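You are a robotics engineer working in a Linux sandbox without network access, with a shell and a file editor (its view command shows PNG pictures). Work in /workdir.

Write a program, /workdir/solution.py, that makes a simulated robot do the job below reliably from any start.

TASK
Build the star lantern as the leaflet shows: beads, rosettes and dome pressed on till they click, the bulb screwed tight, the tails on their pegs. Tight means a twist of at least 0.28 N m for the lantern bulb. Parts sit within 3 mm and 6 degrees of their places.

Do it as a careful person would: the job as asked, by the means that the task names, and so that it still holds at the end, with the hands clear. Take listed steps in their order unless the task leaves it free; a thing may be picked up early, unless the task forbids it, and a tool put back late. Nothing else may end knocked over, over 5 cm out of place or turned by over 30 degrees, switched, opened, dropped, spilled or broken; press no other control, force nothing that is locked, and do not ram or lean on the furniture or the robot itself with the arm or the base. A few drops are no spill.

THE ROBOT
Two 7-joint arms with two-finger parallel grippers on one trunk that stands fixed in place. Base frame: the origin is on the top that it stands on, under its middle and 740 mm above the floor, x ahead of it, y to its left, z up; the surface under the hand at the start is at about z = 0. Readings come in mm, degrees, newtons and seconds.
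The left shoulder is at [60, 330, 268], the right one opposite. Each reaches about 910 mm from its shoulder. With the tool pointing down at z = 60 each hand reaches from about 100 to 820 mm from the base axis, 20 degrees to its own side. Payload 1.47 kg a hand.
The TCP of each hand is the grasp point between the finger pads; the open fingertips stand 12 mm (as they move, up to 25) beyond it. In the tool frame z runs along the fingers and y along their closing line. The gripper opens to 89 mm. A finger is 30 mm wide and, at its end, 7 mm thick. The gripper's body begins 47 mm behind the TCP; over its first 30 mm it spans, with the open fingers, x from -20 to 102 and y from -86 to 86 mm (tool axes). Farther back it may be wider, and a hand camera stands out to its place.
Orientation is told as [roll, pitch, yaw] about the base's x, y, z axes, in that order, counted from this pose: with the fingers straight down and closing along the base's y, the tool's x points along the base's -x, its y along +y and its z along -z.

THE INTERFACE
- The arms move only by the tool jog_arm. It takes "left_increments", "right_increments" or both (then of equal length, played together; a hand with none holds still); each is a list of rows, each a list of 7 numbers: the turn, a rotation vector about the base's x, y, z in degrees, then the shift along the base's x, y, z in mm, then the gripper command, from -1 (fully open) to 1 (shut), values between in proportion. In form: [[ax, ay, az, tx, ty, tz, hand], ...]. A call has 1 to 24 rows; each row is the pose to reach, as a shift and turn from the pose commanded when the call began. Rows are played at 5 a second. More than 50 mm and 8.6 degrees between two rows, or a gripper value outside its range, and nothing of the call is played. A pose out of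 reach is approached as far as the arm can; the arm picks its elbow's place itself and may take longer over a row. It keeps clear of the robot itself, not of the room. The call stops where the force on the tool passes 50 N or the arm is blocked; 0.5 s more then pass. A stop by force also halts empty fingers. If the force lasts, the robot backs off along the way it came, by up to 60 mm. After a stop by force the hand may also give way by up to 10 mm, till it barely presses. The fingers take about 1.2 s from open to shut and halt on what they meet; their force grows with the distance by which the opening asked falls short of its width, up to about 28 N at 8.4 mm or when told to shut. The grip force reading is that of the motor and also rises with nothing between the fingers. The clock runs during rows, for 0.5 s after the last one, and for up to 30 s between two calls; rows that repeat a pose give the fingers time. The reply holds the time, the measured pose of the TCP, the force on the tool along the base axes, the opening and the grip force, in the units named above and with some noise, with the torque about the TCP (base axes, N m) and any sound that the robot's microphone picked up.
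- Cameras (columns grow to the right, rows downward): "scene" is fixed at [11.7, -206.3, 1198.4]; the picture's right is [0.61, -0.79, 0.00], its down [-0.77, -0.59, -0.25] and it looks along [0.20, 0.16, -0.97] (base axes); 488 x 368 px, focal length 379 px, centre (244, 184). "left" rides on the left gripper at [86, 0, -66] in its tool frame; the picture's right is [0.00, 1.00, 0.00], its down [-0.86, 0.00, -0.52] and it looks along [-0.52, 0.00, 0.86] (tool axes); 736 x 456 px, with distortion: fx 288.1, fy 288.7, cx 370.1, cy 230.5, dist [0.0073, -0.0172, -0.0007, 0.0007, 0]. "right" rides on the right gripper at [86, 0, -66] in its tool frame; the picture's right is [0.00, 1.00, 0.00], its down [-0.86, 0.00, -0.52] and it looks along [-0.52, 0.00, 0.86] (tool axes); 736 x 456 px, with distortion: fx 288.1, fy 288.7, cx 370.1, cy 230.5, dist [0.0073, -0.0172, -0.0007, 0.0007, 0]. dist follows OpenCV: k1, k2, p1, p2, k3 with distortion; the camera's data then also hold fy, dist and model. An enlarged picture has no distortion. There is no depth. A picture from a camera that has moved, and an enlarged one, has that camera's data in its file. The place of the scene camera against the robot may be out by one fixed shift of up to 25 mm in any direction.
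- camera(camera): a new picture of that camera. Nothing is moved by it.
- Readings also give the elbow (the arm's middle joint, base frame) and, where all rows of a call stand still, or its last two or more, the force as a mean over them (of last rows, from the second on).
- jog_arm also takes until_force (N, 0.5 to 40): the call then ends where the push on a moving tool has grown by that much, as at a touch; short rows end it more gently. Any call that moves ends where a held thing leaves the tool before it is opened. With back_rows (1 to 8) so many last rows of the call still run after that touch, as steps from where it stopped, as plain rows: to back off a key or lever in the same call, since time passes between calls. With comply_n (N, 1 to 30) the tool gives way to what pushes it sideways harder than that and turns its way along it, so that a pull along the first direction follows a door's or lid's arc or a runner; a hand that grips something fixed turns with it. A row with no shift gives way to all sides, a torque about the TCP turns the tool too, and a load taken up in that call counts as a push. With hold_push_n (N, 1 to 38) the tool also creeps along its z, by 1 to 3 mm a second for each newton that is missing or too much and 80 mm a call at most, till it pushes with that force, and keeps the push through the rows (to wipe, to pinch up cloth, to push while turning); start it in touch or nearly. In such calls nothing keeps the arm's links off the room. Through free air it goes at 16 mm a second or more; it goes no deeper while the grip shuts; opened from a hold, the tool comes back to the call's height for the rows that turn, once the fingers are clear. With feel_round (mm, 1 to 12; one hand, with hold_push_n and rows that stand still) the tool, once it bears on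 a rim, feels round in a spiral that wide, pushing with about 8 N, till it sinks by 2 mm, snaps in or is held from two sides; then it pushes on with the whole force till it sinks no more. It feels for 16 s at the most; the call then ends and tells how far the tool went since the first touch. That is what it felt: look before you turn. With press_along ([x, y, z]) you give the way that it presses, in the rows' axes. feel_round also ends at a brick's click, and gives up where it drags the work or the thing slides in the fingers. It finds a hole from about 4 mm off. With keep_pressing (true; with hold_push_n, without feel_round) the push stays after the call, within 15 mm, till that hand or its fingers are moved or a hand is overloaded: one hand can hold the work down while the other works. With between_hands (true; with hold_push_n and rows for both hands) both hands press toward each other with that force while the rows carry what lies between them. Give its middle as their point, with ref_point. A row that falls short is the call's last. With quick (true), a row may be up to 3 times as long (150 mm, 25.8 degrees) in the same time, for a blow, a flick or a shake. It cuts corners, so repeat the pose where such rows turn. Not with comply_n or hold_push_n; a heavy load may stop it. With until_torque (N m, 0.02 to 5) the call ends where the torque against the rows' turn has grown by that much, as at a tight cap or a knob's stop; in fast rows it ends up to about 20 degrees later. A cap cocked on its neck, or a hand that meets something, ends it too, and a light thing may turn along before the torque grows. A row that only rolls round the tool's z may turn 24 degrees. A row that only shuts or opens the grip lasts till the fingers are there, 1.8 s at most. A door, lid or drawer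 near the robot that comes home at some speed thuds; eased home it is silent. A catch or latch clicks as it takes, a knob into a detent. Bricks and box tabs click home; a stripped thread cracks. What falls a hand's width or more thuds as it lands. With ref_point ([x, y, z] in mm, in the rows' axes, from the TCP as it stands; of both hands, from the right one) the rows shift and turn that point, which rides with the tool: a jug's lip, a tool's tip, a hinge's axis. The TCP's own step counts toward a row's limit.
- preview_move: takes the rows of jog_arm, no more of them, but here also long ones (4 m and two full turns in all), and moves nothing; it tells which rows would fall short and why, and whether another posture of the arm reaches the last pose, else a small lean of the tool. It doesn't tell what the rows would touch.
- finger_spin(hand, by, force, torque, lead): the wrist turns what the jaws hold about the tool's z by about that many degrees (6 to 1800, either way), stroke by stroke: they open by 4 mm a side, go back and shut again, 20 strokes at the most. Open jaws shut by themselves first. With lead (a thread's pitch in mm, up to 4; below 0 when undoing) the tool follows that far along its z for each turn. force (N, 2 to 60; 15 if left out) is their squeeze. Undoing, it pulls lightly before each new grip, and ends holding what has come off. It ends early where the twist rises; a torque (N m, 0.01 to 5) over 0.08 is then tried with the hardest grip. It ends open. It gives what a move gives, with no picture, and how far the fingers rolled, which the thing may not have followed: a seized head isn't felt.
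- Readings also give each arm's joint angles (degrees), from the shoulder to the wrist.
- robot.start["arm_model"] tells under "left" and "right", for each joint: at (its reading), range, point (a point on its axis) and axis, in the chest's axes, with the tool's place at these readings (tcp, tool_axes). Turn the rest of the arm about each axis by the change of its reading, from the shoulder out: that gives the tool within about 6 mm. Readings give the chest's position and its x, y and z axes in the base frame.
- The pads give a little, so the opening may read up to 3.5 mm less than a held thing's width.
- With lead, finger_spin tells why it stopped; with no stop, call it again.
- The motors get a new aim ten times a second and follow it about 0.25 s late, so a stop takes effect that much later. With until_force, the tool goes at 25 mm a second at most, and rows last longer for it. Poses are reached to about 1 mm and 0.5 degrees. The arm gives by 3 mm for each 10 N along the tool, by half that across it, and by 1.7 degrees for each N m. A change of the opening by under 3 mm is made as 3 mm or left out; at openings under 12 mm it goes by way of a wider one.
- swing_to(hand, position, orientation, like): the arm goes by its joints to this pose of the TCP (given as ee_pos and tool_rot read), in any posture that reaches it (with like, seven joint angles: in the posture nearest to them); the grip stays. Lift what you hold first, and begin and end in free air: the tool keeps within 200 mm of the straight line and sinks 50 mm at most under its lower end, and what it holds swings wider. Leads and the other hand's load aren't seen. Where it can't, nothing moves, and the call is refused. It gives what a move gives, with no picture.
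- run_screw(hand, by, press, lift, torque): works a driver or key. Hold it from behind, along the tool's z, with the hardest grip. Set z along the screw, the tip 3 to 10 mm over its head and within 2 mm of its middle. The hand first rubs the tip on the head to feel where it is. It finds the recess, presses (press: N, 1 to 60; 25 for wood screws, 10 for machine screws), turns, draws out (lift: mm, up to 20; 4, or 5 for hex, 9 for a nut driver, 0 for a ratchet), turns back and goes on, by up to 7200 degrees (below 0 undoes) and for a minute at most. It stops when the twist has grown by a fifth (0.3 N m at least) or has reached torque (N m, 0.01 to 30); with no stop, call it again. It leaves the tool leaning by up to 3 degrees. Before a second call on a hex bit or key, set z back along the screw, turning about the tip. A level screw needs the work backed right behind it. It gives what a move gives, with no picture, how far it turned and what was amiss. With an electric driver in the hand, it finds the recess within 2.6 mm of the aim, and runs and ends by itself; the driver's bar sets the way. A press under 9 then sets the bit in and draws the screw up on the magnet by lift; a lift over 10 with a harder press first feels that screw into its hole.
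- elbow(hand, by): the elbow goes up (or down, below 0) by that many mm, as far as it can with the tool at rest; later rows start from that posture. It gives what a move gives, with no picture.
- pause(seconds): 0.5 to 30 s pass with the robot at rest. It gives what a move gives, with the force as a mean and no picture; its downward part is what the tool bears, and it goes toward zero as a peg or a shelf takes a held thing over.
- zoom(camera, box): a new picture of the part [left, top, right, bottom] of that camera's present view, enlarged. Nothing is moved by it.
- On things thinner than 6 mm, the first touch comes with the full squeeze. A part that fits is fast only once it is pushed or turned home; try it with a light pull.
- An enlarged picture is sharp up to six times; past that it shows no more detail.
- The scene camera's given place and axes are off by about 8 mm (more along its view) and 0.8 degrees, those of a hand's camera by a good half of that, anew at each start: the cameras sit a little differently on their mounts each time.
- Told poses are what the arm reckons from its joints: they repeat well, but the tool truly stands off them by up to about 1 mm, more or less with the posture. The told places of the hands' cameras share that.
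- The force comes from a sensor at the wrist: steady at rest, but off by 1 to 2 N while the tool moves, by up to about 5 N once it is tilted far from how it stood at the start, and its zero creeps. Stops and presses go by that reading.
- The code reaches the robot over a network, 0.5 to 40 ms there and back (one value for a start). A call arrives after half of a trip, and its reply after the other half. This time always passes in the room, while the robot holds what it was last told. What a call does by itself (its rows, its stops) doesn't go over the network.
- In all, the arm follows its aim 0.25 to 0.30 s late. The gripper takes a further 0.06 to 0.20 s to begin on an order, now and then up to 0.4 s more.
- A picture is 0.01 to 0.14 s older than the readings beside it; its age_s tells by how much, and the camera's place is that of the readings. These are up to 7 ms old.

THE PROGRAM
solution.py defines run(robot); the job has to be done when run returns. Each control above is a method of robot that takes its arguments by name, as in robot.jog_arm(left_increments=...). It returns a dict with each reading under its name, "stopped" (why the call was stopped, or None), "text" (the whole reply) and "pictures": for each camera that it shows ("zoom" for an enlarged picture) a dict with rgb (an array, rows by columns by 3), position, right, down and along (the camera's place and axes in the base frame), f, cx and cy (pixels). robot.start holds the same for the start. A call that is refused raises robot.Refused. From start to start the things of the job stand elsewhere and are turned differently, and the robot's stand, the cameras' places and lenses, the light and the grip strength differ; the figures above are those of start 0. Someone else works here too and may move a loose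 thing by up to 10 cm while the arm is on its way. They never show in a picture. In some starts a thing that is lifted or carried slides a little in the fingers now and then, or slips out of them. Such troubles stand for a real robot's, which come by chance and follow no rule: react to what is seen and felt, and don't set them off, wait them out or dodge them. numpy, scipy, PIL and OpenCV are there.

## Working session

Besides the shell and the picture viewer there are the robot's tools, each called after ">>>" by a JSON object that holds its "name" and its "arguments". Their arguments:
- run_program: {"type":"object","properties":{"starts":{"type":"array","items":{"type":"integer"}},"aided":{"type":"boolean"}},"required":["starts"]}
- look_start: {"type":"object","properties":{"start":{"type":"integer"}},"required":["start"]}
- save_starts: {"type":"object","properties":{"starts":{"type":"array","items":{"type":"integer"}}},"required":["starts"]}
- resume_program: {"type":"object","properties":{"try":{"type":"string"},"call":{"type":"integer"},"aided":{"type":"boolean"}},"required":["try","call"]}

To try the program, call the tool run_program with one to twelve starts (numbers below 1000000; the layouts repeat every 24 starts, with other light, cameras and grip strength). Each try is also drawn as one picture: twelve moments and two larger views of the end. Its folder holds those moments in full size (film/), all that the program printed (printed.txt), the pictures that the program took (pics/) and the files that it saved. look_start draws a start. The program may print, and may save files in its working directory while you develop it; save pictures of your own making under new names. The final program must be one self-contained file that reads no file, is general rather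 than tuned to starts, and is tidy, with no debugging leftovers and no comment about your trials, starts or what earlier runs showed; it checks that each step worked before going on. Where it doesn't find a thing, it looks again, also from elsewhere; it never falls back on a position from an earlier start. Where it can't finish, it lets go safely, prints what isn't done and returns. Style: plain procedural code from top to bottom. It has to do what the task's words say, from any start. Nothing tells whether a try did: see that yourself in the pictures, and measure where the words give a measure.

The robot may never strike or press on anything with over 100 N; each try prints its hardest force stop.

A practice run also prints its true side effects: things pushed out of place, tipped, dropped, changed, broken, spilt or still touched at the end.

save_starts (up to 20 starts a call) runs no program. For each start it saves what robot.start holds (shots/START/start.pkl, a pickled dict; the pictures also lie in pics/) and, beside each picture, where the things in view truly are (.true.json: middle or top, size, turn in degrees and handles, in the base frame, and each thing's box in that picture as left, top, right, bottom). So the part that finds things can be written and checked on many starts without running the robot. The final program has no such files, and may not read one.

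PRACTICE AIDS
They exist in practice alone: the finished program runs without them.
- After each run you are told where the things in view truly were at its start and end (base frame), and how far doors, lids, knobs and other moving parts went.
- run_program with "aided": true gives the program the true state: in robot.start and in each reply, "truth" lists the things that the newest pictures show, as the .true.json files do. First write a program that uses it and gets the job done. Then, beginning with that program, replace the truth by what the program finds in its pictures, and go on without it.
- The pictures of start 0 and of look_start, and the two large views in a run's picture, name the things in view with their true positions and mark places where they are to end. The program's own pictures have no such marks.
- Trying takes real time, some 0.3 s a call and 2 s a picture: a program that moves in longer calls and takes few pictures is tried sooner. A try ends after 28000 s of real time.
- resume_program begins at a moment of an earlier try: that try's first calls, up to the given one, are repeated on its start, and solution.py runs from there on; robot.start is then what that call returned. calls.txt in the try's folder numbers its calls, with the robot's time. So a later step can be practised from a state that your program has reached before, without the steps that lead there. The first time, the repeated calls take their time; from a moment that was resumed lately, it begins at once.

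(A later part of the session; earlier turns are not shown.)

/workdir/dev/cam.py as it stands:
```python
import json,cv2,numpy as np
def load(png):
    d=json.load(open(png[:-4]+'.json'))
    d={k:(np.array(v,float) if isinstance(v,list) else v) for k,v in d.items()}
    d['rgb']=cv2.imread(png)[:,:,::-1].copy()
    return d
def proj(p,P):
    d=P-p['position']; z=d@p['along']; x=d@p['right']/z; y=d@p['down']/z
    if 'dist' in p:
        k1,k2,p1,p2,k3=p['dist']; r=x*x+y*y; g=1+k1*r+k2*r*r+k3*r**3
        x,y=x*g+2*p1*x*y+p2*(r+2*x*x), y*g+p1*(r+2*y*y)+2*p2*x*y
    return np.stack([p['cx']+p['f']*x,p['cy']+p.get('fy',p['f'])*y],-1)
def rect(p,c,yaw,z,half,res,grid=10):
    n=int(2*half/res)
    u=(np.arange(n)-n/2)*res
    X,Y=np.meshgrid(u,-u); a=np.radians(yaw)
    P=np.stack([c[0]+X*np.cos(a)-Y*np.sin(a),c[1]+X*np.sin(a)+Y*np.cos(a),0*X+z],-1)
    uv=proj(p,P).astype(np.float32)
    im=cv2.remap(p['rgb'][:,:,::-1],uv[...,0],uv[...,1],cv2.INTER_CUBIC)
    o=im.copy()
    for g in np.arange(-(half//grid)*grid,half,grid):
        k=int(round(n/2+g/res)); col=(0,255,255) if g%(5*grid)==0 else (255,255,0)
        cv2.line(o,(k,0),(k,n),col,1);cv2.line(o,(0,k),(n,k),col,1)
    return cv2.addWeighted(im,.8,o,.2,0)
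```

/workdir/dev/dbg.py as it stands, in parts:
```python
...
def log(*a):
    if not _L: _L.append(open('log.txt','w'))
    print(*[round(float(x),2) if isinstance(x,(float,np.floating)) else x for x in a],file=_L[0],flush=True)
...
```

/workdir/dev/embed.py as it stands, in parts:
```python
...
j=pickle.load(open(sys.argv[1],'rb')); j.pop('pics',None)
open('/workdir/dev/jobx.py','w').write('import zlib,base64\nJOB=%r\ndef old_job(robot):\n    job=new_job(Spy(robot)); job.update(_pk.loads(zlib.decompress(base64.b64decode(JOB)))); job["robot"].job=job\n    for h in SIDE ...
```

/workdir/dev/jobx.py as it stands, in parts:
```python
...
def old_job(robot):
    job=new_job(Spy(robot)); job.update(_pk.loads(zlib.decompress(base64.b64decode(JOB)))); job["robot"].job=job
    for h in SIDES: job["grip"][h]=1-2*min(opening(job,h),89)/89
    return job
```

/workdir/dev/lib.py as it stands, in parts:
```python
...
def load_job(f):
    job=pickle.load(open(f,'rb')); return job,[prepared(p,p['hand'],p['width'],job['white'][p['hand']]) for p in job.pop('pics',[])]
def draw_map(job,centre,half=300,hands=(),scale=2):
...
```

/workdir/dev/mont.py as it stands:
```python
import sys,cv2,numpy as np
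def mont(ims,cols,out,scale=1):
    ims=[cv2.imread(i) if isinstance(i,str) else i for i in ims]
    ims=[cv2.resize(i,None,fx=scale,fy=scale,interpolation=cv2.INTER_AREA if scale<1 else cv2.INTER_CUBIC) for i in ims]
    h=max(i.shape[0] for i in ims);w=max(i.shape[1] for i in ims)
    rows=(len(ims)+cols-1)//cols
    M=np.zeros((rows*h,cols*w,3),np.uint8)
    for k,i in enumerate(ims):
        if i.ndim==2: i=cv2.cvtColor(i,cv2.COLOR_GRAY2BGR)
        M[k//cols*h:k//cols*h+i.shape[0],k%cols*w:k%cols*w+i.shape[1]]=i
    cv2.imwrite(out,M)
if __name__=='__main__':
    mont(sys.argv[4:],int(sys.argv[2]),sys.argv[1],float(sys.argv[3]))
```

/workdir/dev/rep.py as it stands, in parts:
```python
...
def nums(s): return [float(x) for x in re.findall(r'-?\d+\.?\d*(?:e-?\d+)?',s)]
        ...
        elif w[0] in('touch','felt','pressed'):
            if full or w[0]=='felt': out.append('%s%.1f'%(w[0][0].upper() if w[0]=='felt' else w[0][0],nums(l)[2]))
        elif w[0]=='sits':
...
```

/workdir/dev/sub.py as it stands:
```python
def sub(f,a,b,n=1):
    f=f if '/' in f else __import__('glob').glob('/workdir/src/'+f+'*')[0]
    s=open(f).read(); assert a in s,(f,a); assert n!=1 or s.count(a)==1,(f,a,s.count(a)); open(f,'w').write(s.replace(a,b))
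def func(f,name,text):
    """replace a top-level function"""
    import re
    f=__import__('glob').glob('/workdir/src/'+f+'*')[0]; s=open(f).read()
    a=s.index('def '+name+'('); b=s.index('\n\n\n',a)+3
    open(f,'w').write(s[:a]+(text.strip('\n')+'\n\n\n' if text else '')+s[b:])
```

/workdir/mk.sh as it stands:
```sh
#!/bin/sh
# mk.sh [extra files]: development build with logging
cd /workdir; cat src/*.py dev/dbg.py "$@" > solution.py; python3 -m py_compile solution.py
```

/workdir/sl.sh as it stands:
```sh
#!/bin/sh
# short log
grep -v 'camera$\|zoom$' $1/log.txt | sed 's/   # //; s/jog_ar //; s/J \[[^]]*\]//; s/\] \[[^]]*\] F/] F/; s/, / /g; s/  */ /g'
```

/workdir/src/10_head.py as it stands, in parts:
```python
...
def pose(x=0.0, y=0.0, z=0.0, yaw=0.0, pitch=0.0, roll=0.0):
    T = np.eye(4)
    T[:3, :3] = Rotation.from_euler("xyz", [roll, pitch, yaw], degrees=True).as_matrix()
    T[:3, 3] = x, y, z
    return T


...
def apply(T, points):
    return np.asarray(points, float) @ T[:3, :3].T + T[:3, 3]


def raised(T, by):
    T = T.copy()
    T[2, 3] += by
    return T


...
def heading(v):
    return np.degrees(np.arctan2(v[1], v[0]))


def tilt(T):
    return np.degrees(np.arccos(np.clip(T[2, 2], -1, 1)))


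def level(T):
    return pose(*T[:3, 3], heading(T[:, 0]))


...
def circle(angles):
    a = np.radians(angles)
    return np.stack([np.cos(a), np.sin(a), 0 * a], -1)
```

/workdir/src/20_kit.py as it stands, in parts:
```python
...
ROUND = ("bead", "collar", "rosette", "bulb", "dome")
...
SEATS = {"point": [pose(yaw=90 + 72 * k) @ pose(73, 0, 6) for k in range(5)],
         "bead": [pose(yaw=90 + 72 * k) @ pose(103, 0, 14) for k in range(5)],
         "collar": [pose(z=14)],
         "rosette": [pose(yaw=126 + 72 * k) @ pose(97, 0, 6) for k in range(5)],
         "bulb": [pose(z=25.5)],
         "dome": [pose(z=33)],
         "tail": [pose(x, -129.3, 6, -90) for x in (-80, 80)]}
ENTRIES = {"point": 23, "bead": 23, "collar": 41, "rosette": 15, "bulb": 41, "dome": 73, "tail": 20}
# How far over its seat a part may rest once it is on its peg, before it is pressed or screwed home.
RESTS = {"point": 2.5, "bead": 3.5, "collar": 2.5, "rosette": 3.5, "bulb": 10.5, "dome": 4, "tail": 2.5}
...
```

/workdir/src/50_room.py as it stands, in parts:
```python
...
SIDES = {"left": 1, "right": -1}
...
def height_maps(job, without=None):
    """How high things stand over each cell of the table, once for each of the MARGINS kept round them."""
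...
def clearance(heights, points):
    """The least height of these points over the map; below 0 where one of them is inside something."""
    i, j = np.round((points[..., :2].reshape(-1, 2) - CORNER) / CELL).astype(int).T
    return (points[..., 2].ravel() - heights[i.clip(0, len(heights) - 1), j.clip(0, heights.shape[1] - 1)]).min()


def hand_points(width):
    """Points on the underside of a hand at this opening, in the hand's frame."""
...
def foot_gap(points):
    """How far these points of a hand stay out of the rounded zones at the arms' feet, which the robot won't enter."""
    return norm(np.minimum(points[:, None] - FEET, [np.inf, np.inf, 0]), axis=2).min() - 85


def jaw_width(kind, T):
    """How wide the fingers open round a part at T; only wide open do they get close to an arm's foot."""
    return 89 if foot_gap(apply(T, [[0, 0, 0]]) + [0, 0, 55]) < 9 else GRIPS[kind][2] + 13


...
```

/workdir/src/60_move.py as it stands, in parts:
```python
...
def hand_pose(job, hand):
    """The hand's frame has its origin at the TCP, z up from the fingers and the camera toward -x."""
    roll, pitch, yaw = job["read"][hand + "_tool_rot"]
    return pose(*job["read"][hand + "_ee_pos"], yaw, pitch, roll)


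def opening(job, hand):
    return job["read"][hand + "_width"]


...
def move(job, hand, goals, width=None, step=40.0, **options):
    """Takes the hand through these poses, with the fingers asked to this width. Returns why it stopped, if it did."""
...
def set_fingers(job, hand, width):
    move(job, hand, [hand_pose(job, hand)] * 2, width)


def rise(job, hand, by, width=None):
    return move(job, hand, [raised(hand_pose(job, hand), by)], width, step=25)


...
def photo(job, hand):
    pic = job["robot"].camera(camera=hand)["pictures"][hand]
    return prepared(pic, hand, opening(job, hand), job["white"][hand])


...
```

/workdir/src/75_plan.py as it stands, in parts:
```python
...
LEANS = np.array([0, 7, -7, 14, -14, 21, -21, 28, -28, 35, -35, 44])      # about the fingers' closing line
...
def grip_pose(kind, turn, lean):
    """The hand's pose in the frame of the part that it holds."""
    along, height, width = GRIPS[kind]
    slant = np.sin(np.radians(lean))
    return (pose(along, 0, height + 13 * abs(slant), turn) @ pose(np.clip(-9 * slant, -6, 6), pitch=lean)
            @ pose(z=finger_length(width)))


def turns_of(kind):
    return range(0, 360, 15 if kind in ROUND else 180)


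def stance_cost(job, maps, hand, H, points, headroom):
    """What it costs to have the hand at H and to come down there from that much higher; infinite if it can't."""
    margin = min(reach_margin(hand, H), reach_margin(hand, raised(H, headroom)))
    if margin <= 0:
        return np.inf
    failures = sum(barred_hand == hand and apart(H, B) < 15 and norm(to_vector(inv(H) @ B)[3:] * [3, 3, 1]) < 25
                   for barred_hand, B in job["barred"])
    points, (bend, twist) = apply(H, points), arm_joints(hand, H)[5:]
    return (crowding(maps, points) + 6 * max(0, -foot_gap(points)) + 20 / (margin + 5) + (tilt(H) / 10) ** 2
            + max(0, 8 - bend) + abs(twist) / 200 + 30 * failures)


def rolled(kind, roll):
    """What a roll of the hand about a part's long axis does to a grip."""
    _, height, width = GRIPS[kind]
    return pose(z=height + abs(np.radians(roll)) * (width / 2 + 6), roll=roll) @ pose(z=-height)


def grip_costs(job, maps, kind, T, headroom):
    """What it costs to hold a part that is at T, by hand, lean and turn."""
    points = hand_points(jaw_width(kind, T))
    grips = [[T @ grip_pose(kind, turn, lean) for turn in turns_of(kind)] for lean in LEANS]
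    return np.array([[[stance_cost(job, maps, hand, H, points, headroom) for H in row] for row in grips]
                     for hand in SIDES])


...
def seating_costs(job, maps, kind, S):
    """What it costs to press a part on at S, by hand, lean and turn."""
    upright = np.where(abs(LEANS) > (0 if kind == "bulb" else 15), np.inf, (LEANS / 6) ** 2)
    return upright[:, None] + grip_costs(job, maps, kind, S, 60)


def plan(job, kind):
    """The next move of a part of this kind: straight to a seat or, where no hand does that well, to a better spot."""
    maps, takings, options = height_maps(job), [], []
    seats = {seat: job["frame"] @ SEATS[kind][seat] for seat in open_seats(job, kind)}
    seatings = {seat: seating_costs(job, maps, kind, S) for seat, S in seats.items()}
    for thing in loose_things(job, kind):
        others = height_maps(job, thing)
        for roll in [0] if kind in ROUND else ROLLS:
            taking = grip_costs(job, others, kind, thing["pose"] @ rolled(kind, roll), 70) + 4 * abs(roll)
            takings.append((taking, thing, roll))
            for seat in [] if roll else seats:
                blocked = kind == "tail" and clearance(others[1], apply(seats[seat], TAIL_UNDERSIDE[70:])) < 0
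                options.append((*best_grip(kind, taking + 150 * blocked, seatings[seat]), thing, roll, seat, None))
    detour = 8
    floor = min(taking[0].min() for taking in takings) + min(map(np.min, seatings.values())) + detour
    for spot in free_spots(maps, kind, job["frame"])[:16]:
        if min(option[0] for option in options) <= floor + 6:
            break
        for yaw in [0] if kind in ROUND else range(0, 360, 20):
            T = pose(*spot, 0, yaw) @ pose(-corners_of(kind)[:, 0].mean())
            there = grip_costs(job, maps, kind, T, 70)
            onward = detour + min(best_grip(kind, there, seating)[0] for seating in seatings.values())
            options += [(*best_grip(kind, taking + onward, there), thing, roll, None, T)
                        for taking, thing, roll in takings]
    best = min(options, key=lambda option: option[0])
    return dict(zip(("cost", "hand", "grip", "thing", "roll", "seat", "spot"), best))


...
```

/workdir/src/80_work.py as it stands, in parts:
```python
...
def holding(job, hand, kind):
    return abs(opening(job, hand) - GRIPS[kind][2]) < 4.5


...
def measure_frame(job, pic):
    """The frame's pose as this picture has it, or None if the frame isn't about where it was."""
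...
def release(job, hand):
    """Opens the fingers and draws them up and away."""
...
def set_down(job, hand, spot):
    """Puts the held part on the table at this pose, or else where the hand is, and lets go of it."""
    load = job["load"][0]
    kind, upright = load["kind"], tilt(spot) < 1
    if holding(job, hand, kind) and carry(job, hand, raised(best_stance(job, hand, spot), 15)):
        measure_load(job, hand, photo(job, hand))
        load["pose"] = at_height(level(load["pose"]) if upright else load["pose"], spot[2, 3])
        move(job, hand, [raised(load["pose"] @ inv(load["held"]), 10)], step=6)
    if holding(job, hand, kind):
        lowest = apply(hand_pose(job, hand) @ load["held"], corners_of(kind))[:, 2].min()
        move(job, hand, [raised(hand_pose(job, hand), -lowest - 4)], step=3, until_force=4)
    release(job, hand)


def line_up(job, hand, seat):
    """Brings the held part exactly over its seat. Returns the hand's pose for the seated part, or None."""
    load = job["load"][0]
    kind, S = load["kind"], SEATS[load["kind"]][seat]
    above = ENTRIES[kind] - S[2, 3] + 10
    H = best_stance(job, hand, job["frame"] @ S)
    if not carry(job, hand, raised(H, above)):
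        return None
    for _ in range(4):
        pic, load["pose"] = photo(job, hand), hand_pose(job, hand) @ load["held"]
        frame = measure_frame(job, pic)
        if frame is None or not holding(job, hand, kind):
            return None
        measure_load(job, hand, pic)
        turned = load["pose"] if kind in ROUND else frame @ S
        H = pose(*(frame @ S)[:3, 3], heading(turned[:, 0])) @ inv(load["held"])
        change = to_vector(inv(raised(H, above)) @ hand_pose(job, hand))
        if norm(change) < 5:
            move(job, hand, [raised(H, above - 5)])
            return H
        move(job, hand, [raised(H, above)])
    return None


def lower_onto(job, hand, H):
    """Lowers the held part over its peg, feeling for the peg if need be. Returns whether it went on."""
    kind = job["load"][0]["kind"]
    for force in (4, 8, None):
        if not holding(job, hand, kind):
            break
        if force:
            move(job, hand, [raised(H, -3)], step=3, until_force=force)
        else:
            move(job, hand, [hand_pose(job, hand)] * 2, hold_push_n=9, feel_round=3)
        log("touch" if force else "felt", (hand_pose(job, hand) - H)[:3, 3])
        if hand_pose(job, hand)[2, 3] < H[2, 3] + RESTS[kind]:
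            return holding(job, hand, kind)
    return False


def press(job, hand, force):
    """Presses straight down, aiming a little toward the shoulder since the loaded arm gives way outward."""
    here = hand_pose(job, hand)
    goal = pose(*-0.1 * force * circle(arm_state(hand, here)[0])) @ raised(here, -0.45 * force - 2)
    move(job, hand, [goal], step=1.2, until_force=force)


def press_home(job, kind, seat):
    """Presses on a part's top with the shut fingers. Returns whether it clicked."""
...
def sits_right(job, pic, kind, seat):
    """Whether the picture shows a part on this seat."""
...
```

```bash
cd /workdir; cat > dev/e4.py <<'E'
import sys; sys.path.insert(0,'/workdir/dev')
from sub import *
sub('20','ENTRIES = {"point": 23, "bead": 23,','ENTRIES = {"point": 22, "bead": 22,')
sub('75','''def stance_cost(''','''def seat_turns(kind):
    """The turns of the hand on a seat; with a bead the fingers have to pass on either side of the point's rib."""
    return (0, 180) if kind == "bead" else turns_of(kind)


def stance_cost(''')
func('75','grip_costs','''
def grip_costs(job, maps, kind, T, turns):
    """What it costs to hold a part that is at T, by hand, lean and turn."""
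    points = hand_points(jaw_width(kind, T))
    grips = [[T @ grip_pose(kind, turn, lean) for turn in turns] for lean in LEANS]
    return np.array([[[stance_cost(job, maps, hand, H, points, 70) for H in row] for row in grips] for hand in SIDES])
''')
sub('75','grip_costs(job, maps, kind, S, 60)','grip_costs(job, maps, kind, S, seat_turns(kind))')
sub('75','@ rolled(kind, roll), 70)','@ rolled(kind, roll), turns_of(kind))')
sub('75','grip_costs(job, maps, kind, T, 70)','grip_costs(job, maps, kind, T, turns_of(kind))')
func('75','best_stance','''
def best_stance(job, hand, goal, turns=range(0, 360, 5)):
    """The best pose of the hand that has the held part at the goal; with a round part it may take any of these turns."""
    load, maps, points = job["load"][0], height_maps(job), hand_points(opening(job, hand) + 12)
    H, about = goal @ inv(load["held"]), pose(*goal[:3, 3])
    present = heading(H[:, 1]) - heading(goal[:, 1])
    stances = [about @ pose(yaw=turn - present) @ inv(about) @ H for turn in turns] if load["kind"] in ROUND else [H]
    return min(stances, key=lambda H: stance_cost(job, maps, hand, H, points, 60))
''')
sub('80','best_stance(job, hand, job["frame"] @ S)','best_stance(job, hand, job["frame"] @ S, seat_turns(kind))')
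func('80','lower_onto','''
def lower_onto(job, hand, H):
    """Lowers the held part over its peg, dabbing round for the peg if need be. Returns whether it went on."""
    kind = job["load"][0]["kind"]
    clear = ENTRIES[kind] - SEATS[kind][0][2, 3] + 3
    for aside in [np.zeros(3), *1.2 * circle([0, 180, 60, 240, 120, 300]), *2.3 * circle([0, 180])]:
        aim = pose(*level(H)[:3, :3] @ aside) @ H
        for way, force in (([raised(aim, clear)] * 3, 4), ([], 8)):
            move(job, hand, [*way, raised(aim, -3)], step=2, until_force=force)
            log("touch", (hand_pose(job, hand) - H)[:3, 3])
            if hand_pose(job, hand)[2, 3] < H[2, 3] + RESTS[kind] or not holding(job, hand, kind):
                return holding(job, hand, kind)
    return False
''')
sub('80','''        if norm(change) < 5:
            move(job, hand, [raised(H, above - 5)])
            return H''','''        if norm(change) < 5:
            return H''')
sub('/workdir/dev/rep.py',"if full or w[0]=='felt':","if full or w[0]=='felt' or (w[0]=='touch' and nums(l)[2]>3.5 and ' bu' not in [o for o in out if o[0]=='|'][-1]):")
E
python3 dev/e4.py; cat > dev/x9.py <<'E'
def run(robot):
    job=old_job(robot); hand='left'
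    pic=photo(job,hand); job['frame']=pose(5,-3)@job['frame']; F=measure_frame(job,pic)
    S=job['frame']@SEATS['bead'][4]; g=grip_pose('bead',0,-14)
    H=pose(*S[:3,3],118)@pose(z=1)@g
    move(job,hand,[raised(H,30),H],32); set_fingers(job,hand,0); rise(job,hand,20)
    job['load']=[dict(kind='bead',pose=S,held=inv(g))]
    for k in range(4):
        H=line_up(job,hand,4); lower_onto(job,hand,pose(*[0,0,1.5,1.5][k]*circle(k*100))@H if k<3 else H)
        if k<3: rise(job,hand,18)
    release(job,hand); sits_right(job,photo(job,hand),'bead',4); job['seated'].append(('bead',4))
    print(press_home(job,'bead',4))
E
./mk.sh dev/jobx.py dev/x9.py
```

```text
(no output)
```

>>> {"name": "resume_program", "arguments": {"try": "027_start77", "call": 260}}

```text
start 77: the program ran to its end; ended at 550 s after 42 calls; force stops 0; side effects: none; picture: runs/031_start77/film.png
truly, at the start (base frame, mm): lantern frame middle [269.0, 244.0, 21.0], turned 93.0 degrees; red star point middle [312.0, 489.0, 10.0], turned 169.0 degrees; red star point middle [116.0, 584.0, 10.0], turned 161.0 degrees; red star point middle [181.0, 473.0, 10.0], turned -83.0 degrees; red star point middle [112.0, 719.0, 10.0], turned 20.0 degrees; red star point middle [475.0, 445.0, 10.0], turned -179.0 degrees; blue collar middle [513.0, 593.0, 9.0], turned -50.0 degrees; pink lantern tail middle [307.0, 628.0, 7.0], turned 66.0 degrees; pink lantern tail middle [404.0, 759.0, 7.0], turned -71.0 degrees; yellow bead middle [236.0, 60.0, 9.0], turned -131.0 degrees; green rosette middle [162.0, -13.0, 9.0], turned -117.0 degrees; yellow bead middle [524.0, 5.0, 9.0], turned 83.0 degrees; green rosette middle [461.0, -130.0, 9.0], turned 59.0 degrees; yellow bead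 middle [487.0, 186.0, 9.0], turned 79.0 degrees; green rosette middle [298.0, -152.0, 9.0], turned -113.0 degrees; yellow bead middle [480.0, -181.0, 9.0], turned -179.0 degrees
truly, at the end (base frame, mm): lantern frame middle [275.0, 240.0, 21.0], turned 94.0 degrees; red star point middle [253.0, 163.0, 16.0], turned -104.0 degrees; red star point middle [331.0, 291.0, 16.0], turned 41.0 degrees; red star point middle [193.0, 233.0, 16.0], turned -176.0 degrees; red star point middle [242.0, 312.0, 16.0], turned 114.0 degrees; blue collar middle [513.0, 593.0, 9.0], turned -50.0 degrees; pink lantern tail middle [307.0, 628.0, 7.0], turned 66.0 degrees; pink lantern tail middle [404.0, 759.0, 7.0], turned -71.0 degrees; green rosette middle [162.0, -13.0, 9.0], turned -117.0 degrees; yellow bead middle [350.0, 306.0, 23.0], turned -145.0 degrees; green rosette middle [461.0, -130.0, 9.0], turned 59.0 degrees; yellow bead middle [232.0, 335.0, 24.0], turned 164.0 degrees; yellow bead middle [480.0, -181.0, 9.0], turned -179.0 degrees; green rosette middle [600.0, -56.0, 9.0], turned -81.0 degrees; green rosette middle [184.0, -114.0, 9.0], turned -43.0 degrees; lantern bulb middle [528.0, -71.0, 23.0], turned -123.0 degrees
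False
```

```bash
cd /workdir; grep 'touch\|held\|sits\|CRASH' runs/031_start77/log.txt | tr -s ' ' | tr '\n' ';'; ./sl.sh runs/031_start77 | tail -4
```

```text
held bead [ 0.83 -0.04 -0.45] tilt 0.74 0.86;touch [ 0.32 -0.45 7.45];touch [0.32 0.45 6.45];touch [-0.58 0.65 5.05];touch [0.02 1.15 0.35];held bead [ 0.49 0.01 -0.15] tilt 0.35 0.84;touch [0.09 0.02 7.01];touch [0.29 0.12 6.71];touch [-0.61 0.82 4.81];touch [-0.01 1.02 0.81];held bead [-0.09 0.17 0.13] tilt 0.07 0.85;touch [ 0.46 -0.13 6.93];touch [ 0.36 -0.23 6.93];touch [-0.44 1.37 4.83];touch [-0.24 0.87 0.93];held bead [-0.37 -0.11 -0.05] tilt 0.05 0.87;touch [ 0.17 -0.43 6.83];touch [ 0.27 -0.33 6.53];touch [-0.33 1.07 0.63];sits bead 4 [ 0.81 -0.09 -0. 0. 0. 0. ] 0.88 0.92;39 t543 l [239.0 335.3 76.8] F [0.7 0.5 0.1] Tz 0.01 w 0.0 23.3 
40 t545 l {'until_force': 4} [239.3 335.2 57.6] F [0.5 0.9 2.1] Tz 0.02 w 0.0 22.0 stopped in row 9: FORCE
41 t548 l {'until_force': 34} [240.6 336.1 56.9] F [1.1 0.0 3.9] Tz 0.01 w 0.0 21.7 stopped in row 13: FORCE
42 t550 l [237.7 336.8 115.6] F [0.7 0.8 0.1] Tz 0.01 w 0.0 22.8 
```

```bash
cd /workdir; cat > dev/x9.py <<'E'
def run(robot):
    job=old_job(robot); hand='left'
    pic=photo(job,hand); job['frame']=pose(5,-3)@job['frame']; F=measure_frame(job,pic)
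    S=job['frame']@SEATS['bead'][4]; g=grip_pose('bead',0,-14)
    H=pose(*S[:3,3],118)@pose(z=1)@g
    move(job,hand,[raised(H,30),H],32); set_fingers(job,hand,0); rise(job,hand,20)
    job['load']=[dict(kind='bead',pose=S,held=inv(g))]
    H=line_up(job,hand,2); lower_onto(job,hand,H)
    release(job,hand); sits_right(job,photo(job,hand),'bead',2); job['seated'].append(('bead',2))
    ok=press_home(job,'bead',2); print(ok)
    if not ok:
        move(job,hand,[raised(hand_pose(job,hand),-64)],step=3,until_force=4)
        move(job,hand,[hand_pose(job,hand)]*8,hold_push_n=36); print(job['clicks'],job['read']['left_wrist_force']); rise(job,hand,40)
        H=job['frame']@SEATS['bead'][2]@pose(z=1)@grip_pose('bead',180,0)
        move(job,hand,[raised(H,40)],32); move(job,hand,[H],until_force=6); set_fingers(job,hand,0); press(job,hand,24); print(job['clicks']); set_fingers(job,hand,32); rise(job,hand,40)
E
./mk.sh dev/jobx.py dev/x9.py
```

```text
(no output)
```

>>> {"name": "resume_program", "arguments": {"try": "027_start77", "call": 260}}

```text
start 77: the program ran to its end; ended at 546 s after 41 calls; force stops 0; side effects: none; picture: runs/032_start77/film.png
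truly, at the start (base frame, mm): lantern frame middle [269.0, 244.0, 21.0], turned 93.0 degrees; red star point middle [312.0, 489.0, 10.0], turned 169.0 degrees; red star point middle [116.0, 584.0, 10.0], turned 161.0 degrees; red star point middle [181.0, 473.0, 10.0], turned -83.0 degrees; red star point middle [112.0, 719.0, 10.0], turned 20.0 degrees; red star point middle [475.0, 445.0, 10.0], turned -179.0 degrees; blue collar middle [513.0, 593.0, 9.0], turned -50.0 degrees; pink lantern tail middle [307.0, 628.0, 7.0], turned 66.0 degrees; pink lantern tail middle [404.0, 759.0, 7.0], turned -71.0 degrees; yellow bead middle [236.0, 60.0, 9.0], turned -131.0 degrees; green rosette middle [162.0, -13.0, 9.0], turned -117.0 degrees; yellow bead middle [524.0, 5.0, 9.0], turned 83.0 degrees; green rosette middle [461.0, -130.0, 9.0], turned 59.0 degrees; yellow bead middle [487.0, 186.0, 9.0], turned 79.0 degrees; green rosette middle [298.0, -152.0, 9.0], turned -113.0 degrees; yellow bead middle [480.0, -181.0, 9.0], turned -179.0 degrees
truly, at the end (base frame, mm): lantern frame middle [278.0, 240.0, 21.0], turned 94.0 degrees; red star point middle [255.0, 164.0, 16.0], turned -105.0 degrees; red star point middle [334.0, 290.0, 16.0], turned 40.0 degrees; red star point middle [196.0, 235.0, 16.0], turned -176.0 degrees; red star point middle [341.0, 198.0, 16.0], turned -33.0 degrees; red star point middle [246.0, 313.0, 16.0], turned 113.0 degrees; blue collar middle [513.0, 593.0, 9.0], turned -50.0 degrees; pink lantern tail middle [307.0, 628.0, 7.0], turned 66.0 degrees; pink lantern tail middle [404.0, 759.0, 7.0], turned -71.0 degrees; yellow bead middle [362.0, 185.0, 23.0], turned -100.0 degrees; green rosette middle [162.0, -13.0, 9.0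], turned -117.0 degrees; yellow bead middle [354.0, 306.0, 23.0], turned -146.0 degrees; green rosette middle [461.0, -130.0, 9.0], turned 59.0 degrees; yellow bead middle [363.0, 185.0, 40.0], turned -161.0 degrees; yellow bead middle [480.0, -181.0, 9.0], turned -179.0 degrees; green rosette middle [600.0, -56.0, 9.0], turned -81.0 degrees
False
0 [-7.7, 3.2, 35.3]
0
```

```bash
cd /workdir; grep 'touch\|held\|sits\|CRASH' runs/032_start77/log.txt | tr -s ' ' | tr '\n' ';'; grep '34}\|36}\|24}' runs/032_start77/log.txt | cut -c1-250
```

```text
held bead [0.32 0.01 0.32] tilt 0.22 0.92;touch [ 0.16 -0.17 17.34];touch [ 0.16 0.03 17.34];touch [ 0.06 0.23 17.34];touch [ 0.06 0.03 17.34];touch [ 0.16 0.03 17.34];touch [ 0.16 0.03 17.34];touch [ 0.06 0.03 17.34];touch [ 0.16 0.03 17.24];touch [ 0.16 0.03 17.24];touch [ 0.16 -0.07 17.24];touch [ 0.26 -0.07 17.24];touch [ 0.26 -0.17 17.24];touch [ 0.16 -0.07 17.24];touch [ 0.26 -0.17 17.24];touch [ 0.16 -0.07 17.24];touch [ 0.26 -0.07 17.24];touch [ 0.46 -0.07 17.34];touch [ 0.46 -0.17 17.24];sits bead 2 [-0.34 -0.04 0. -0. -0. -0. ] 0.61 0.9;   # 34 t534 jog_ar l {'hold_push_n': 36} [364.3, 185.1, 72.6] [0.0, 0.8, 147.8] F [-7.7, 3.2, 35.3] Tz -0.04 w 0.0 21.9 J [19 -8  6  2] 
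   # 39 t543 jog_ar l {'until_force': 24} [359.8, 186.2, 42.2] [0.1, 0.4, 148.0] F [-0.8, 0.1, 0.4] Tz 0.0 w 18.7 27.9 J [18 -3  7  1] stopped in row 10: FORCE
```

```bash
cd /workdir; ./sl.sh runs/027_start88 | grep -A13 '^shift' | head -14 | cut -c1-200;  ./sl.sh runs/027_start75 | grep -A10 '^shift' | grep '12}\|^frame' | cut -c1-200; ./sl.sh runs/027_start89 | grep -A10 '^shift' | grep '12}\|^frame\|8}' | cut -c1-200; cat > dev/t34.py <<'E'
from lib import *
ims=[]
for a in sys.argv[1:]:
    f,kind=a.split(':'); job,_=load_job('/workdir/runs/'+f+'.pkl'); st=plan(job,kind); T=st['thing']['pose']; H=T@rolled(kind,st['roll'])@st['grip']; P=hand_points(jaw_width(kind,T))
    G=(st['spot'] if st['seat'] is None else job['frame']@SEATS[kind][st['seat']])@st['grip']
    print(f,'%.0f'%st['cost'],st['hand'],st['seat'],'%.0f'%tilt(H),np.array([clearance(m,apply(H,P)) for m in height_maps(job,st['thing'])]),np.array([clearance(m,apply(G,P)) for m in height_maps(job)]),foot_gap(apply(H,P)).round(),foot_gap(apply(G,P)).round())
    ims.append(draw_map(job,(H+G)[:3,3]/2,400,[apply(H,P),apply(G,P)],1.5))
mont(ims,2,'/workdir/pics/a.png',1)
E
cd dev; python3 t34.py 027_start75/plan507:tail 027_start80/plan457:tail 027_start89/plan497:tail 027_start75/plan290:bead
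```

```text
shift [-16. 16.] 20.03 6.05
PLAN tail 3.37 left [348.49 340.95] lean 0.0 0 seat 0 None
501 t988 r [382.6 -160.1 189.7] F [-0.9 0.0 0.1] Tz 0.01 w 88.4 0.0 
502 t991 swing_ r [173.1 -640.3 330.3] F [-0.8 0.1 0.2] Tz 0.0 w 88.4 0.0 
503 t993 swing_ l [351.8 338.3 189.5] F [0.1 0.2 -0.4] Tz 0.01 w 88.7 0.0 
504 t996 l [351.6 339.6 97.1] F [-0.1 0.5 -0.1] Tz 0.02 w 33.1 0.1 
check tail [ 0.01 -0.27 -0. -0. 0. -1.06] 0.83 0.97
506 t997 l [351.7 337.7 49.2] F [0.1 0.5 0.2] Tz 0.02 w 33.1 0.1 
507 t998 l {'until_force': 6} [351.6 339.1 26.9] F [-0.1 0.4 -0.1] Tz 0.02 w 33.1 0.0 
508 t1000 l [351.6 339.1 26.9] F [0.2 0.4 0.0] Tz 0.02 w 20.0 28.1 
509 t1006 l [274.2 106.9 69.8] F [-0.2 0.7 -0.1] Tz 0.02 w 20.0 27.6 
510 t1011 l [305.3 -292.2 57.3] F [0.2 0.4 -0.2] Tz 0.02 w 20.0 27.8 
511 t1012 l [305.1 -291.8 56.9] F [0.2 0.5 -0.5] Tz 0.02 w 20.0 28.0 
frame [ 0.66 0.44 -0.9 0.06 0.05 -0.18] 0.97
frame [ 0.25 -0.27 -0.13 -0. 0. 0.01] 0.99
475 t966 r {'until_force': 8} [364.2 -208.8 69.5] F [0.1 0.8 0.0] Tz -0.02 w 69.6 0.1 
477 t969 r {'until_force': 12} [356.2 -209.2 69.6] F [2.2 1.1 -0.6] Tz -0.02 w 50.8 12.4 
frame [ 0.02 0.01 -0.15 -0.01 0.01 -0.07] 0.99
027_start75/plan507 316 left 1 14 [2.23 2.23 2.23 2.23] [-27.87 -27.87 -27.87 -27.87] 385.0 34.0
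027_start80/plan457 230 left 1 7 [2.48 2.48 2.48 2.48] [-15.58 -15.58 -15.58 -15.58] 153.0 25.0
027_start89/plan497 317 left 1 14 [2.23 2.23 2.23 2.23] [-27.87 -27.87 -27.87 -27.87] 304.0 37.0
027_start75/plan290 379 right None 28 [-36.46 -38.81 -45.85 -45.85] [2.15 2.15 2.15 2.15] 285.0 214.0
```

View /workdir/pics/a.png

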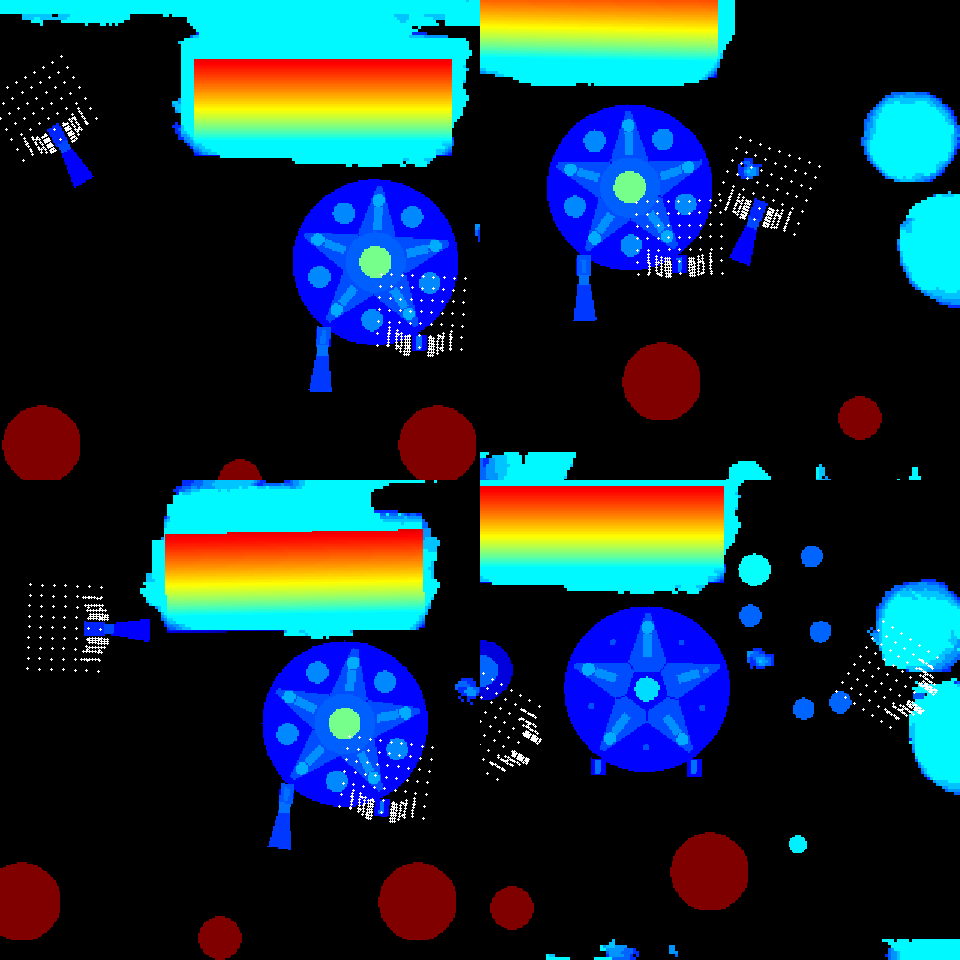

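```bash
cd /workdir && wc -l src/*.py && cat mk.sh
```

```text
   75 src/10_head.py
  103 src/20_kit.py
  127 src/30_pics.py
  155 src/40_fit.py
  106 src/45_find.py
  176 src/50_room.py
  141 src/60_move.py
   91 src/70_survey.py
  122 src/72_stray.py
  140 src/75_plan.py
  211 src/80_work.py
   58 src/85_bulb.py
   43 src/87_slide.py
   91 src/90_run.py
 1639 total
#!/bin/sh
# mk.sh [extra files]: development build with logging
cd /workdir; cat src/*.py dev/dbg.py "$@" > solution.py; python3 -m py_compile solution.py
```

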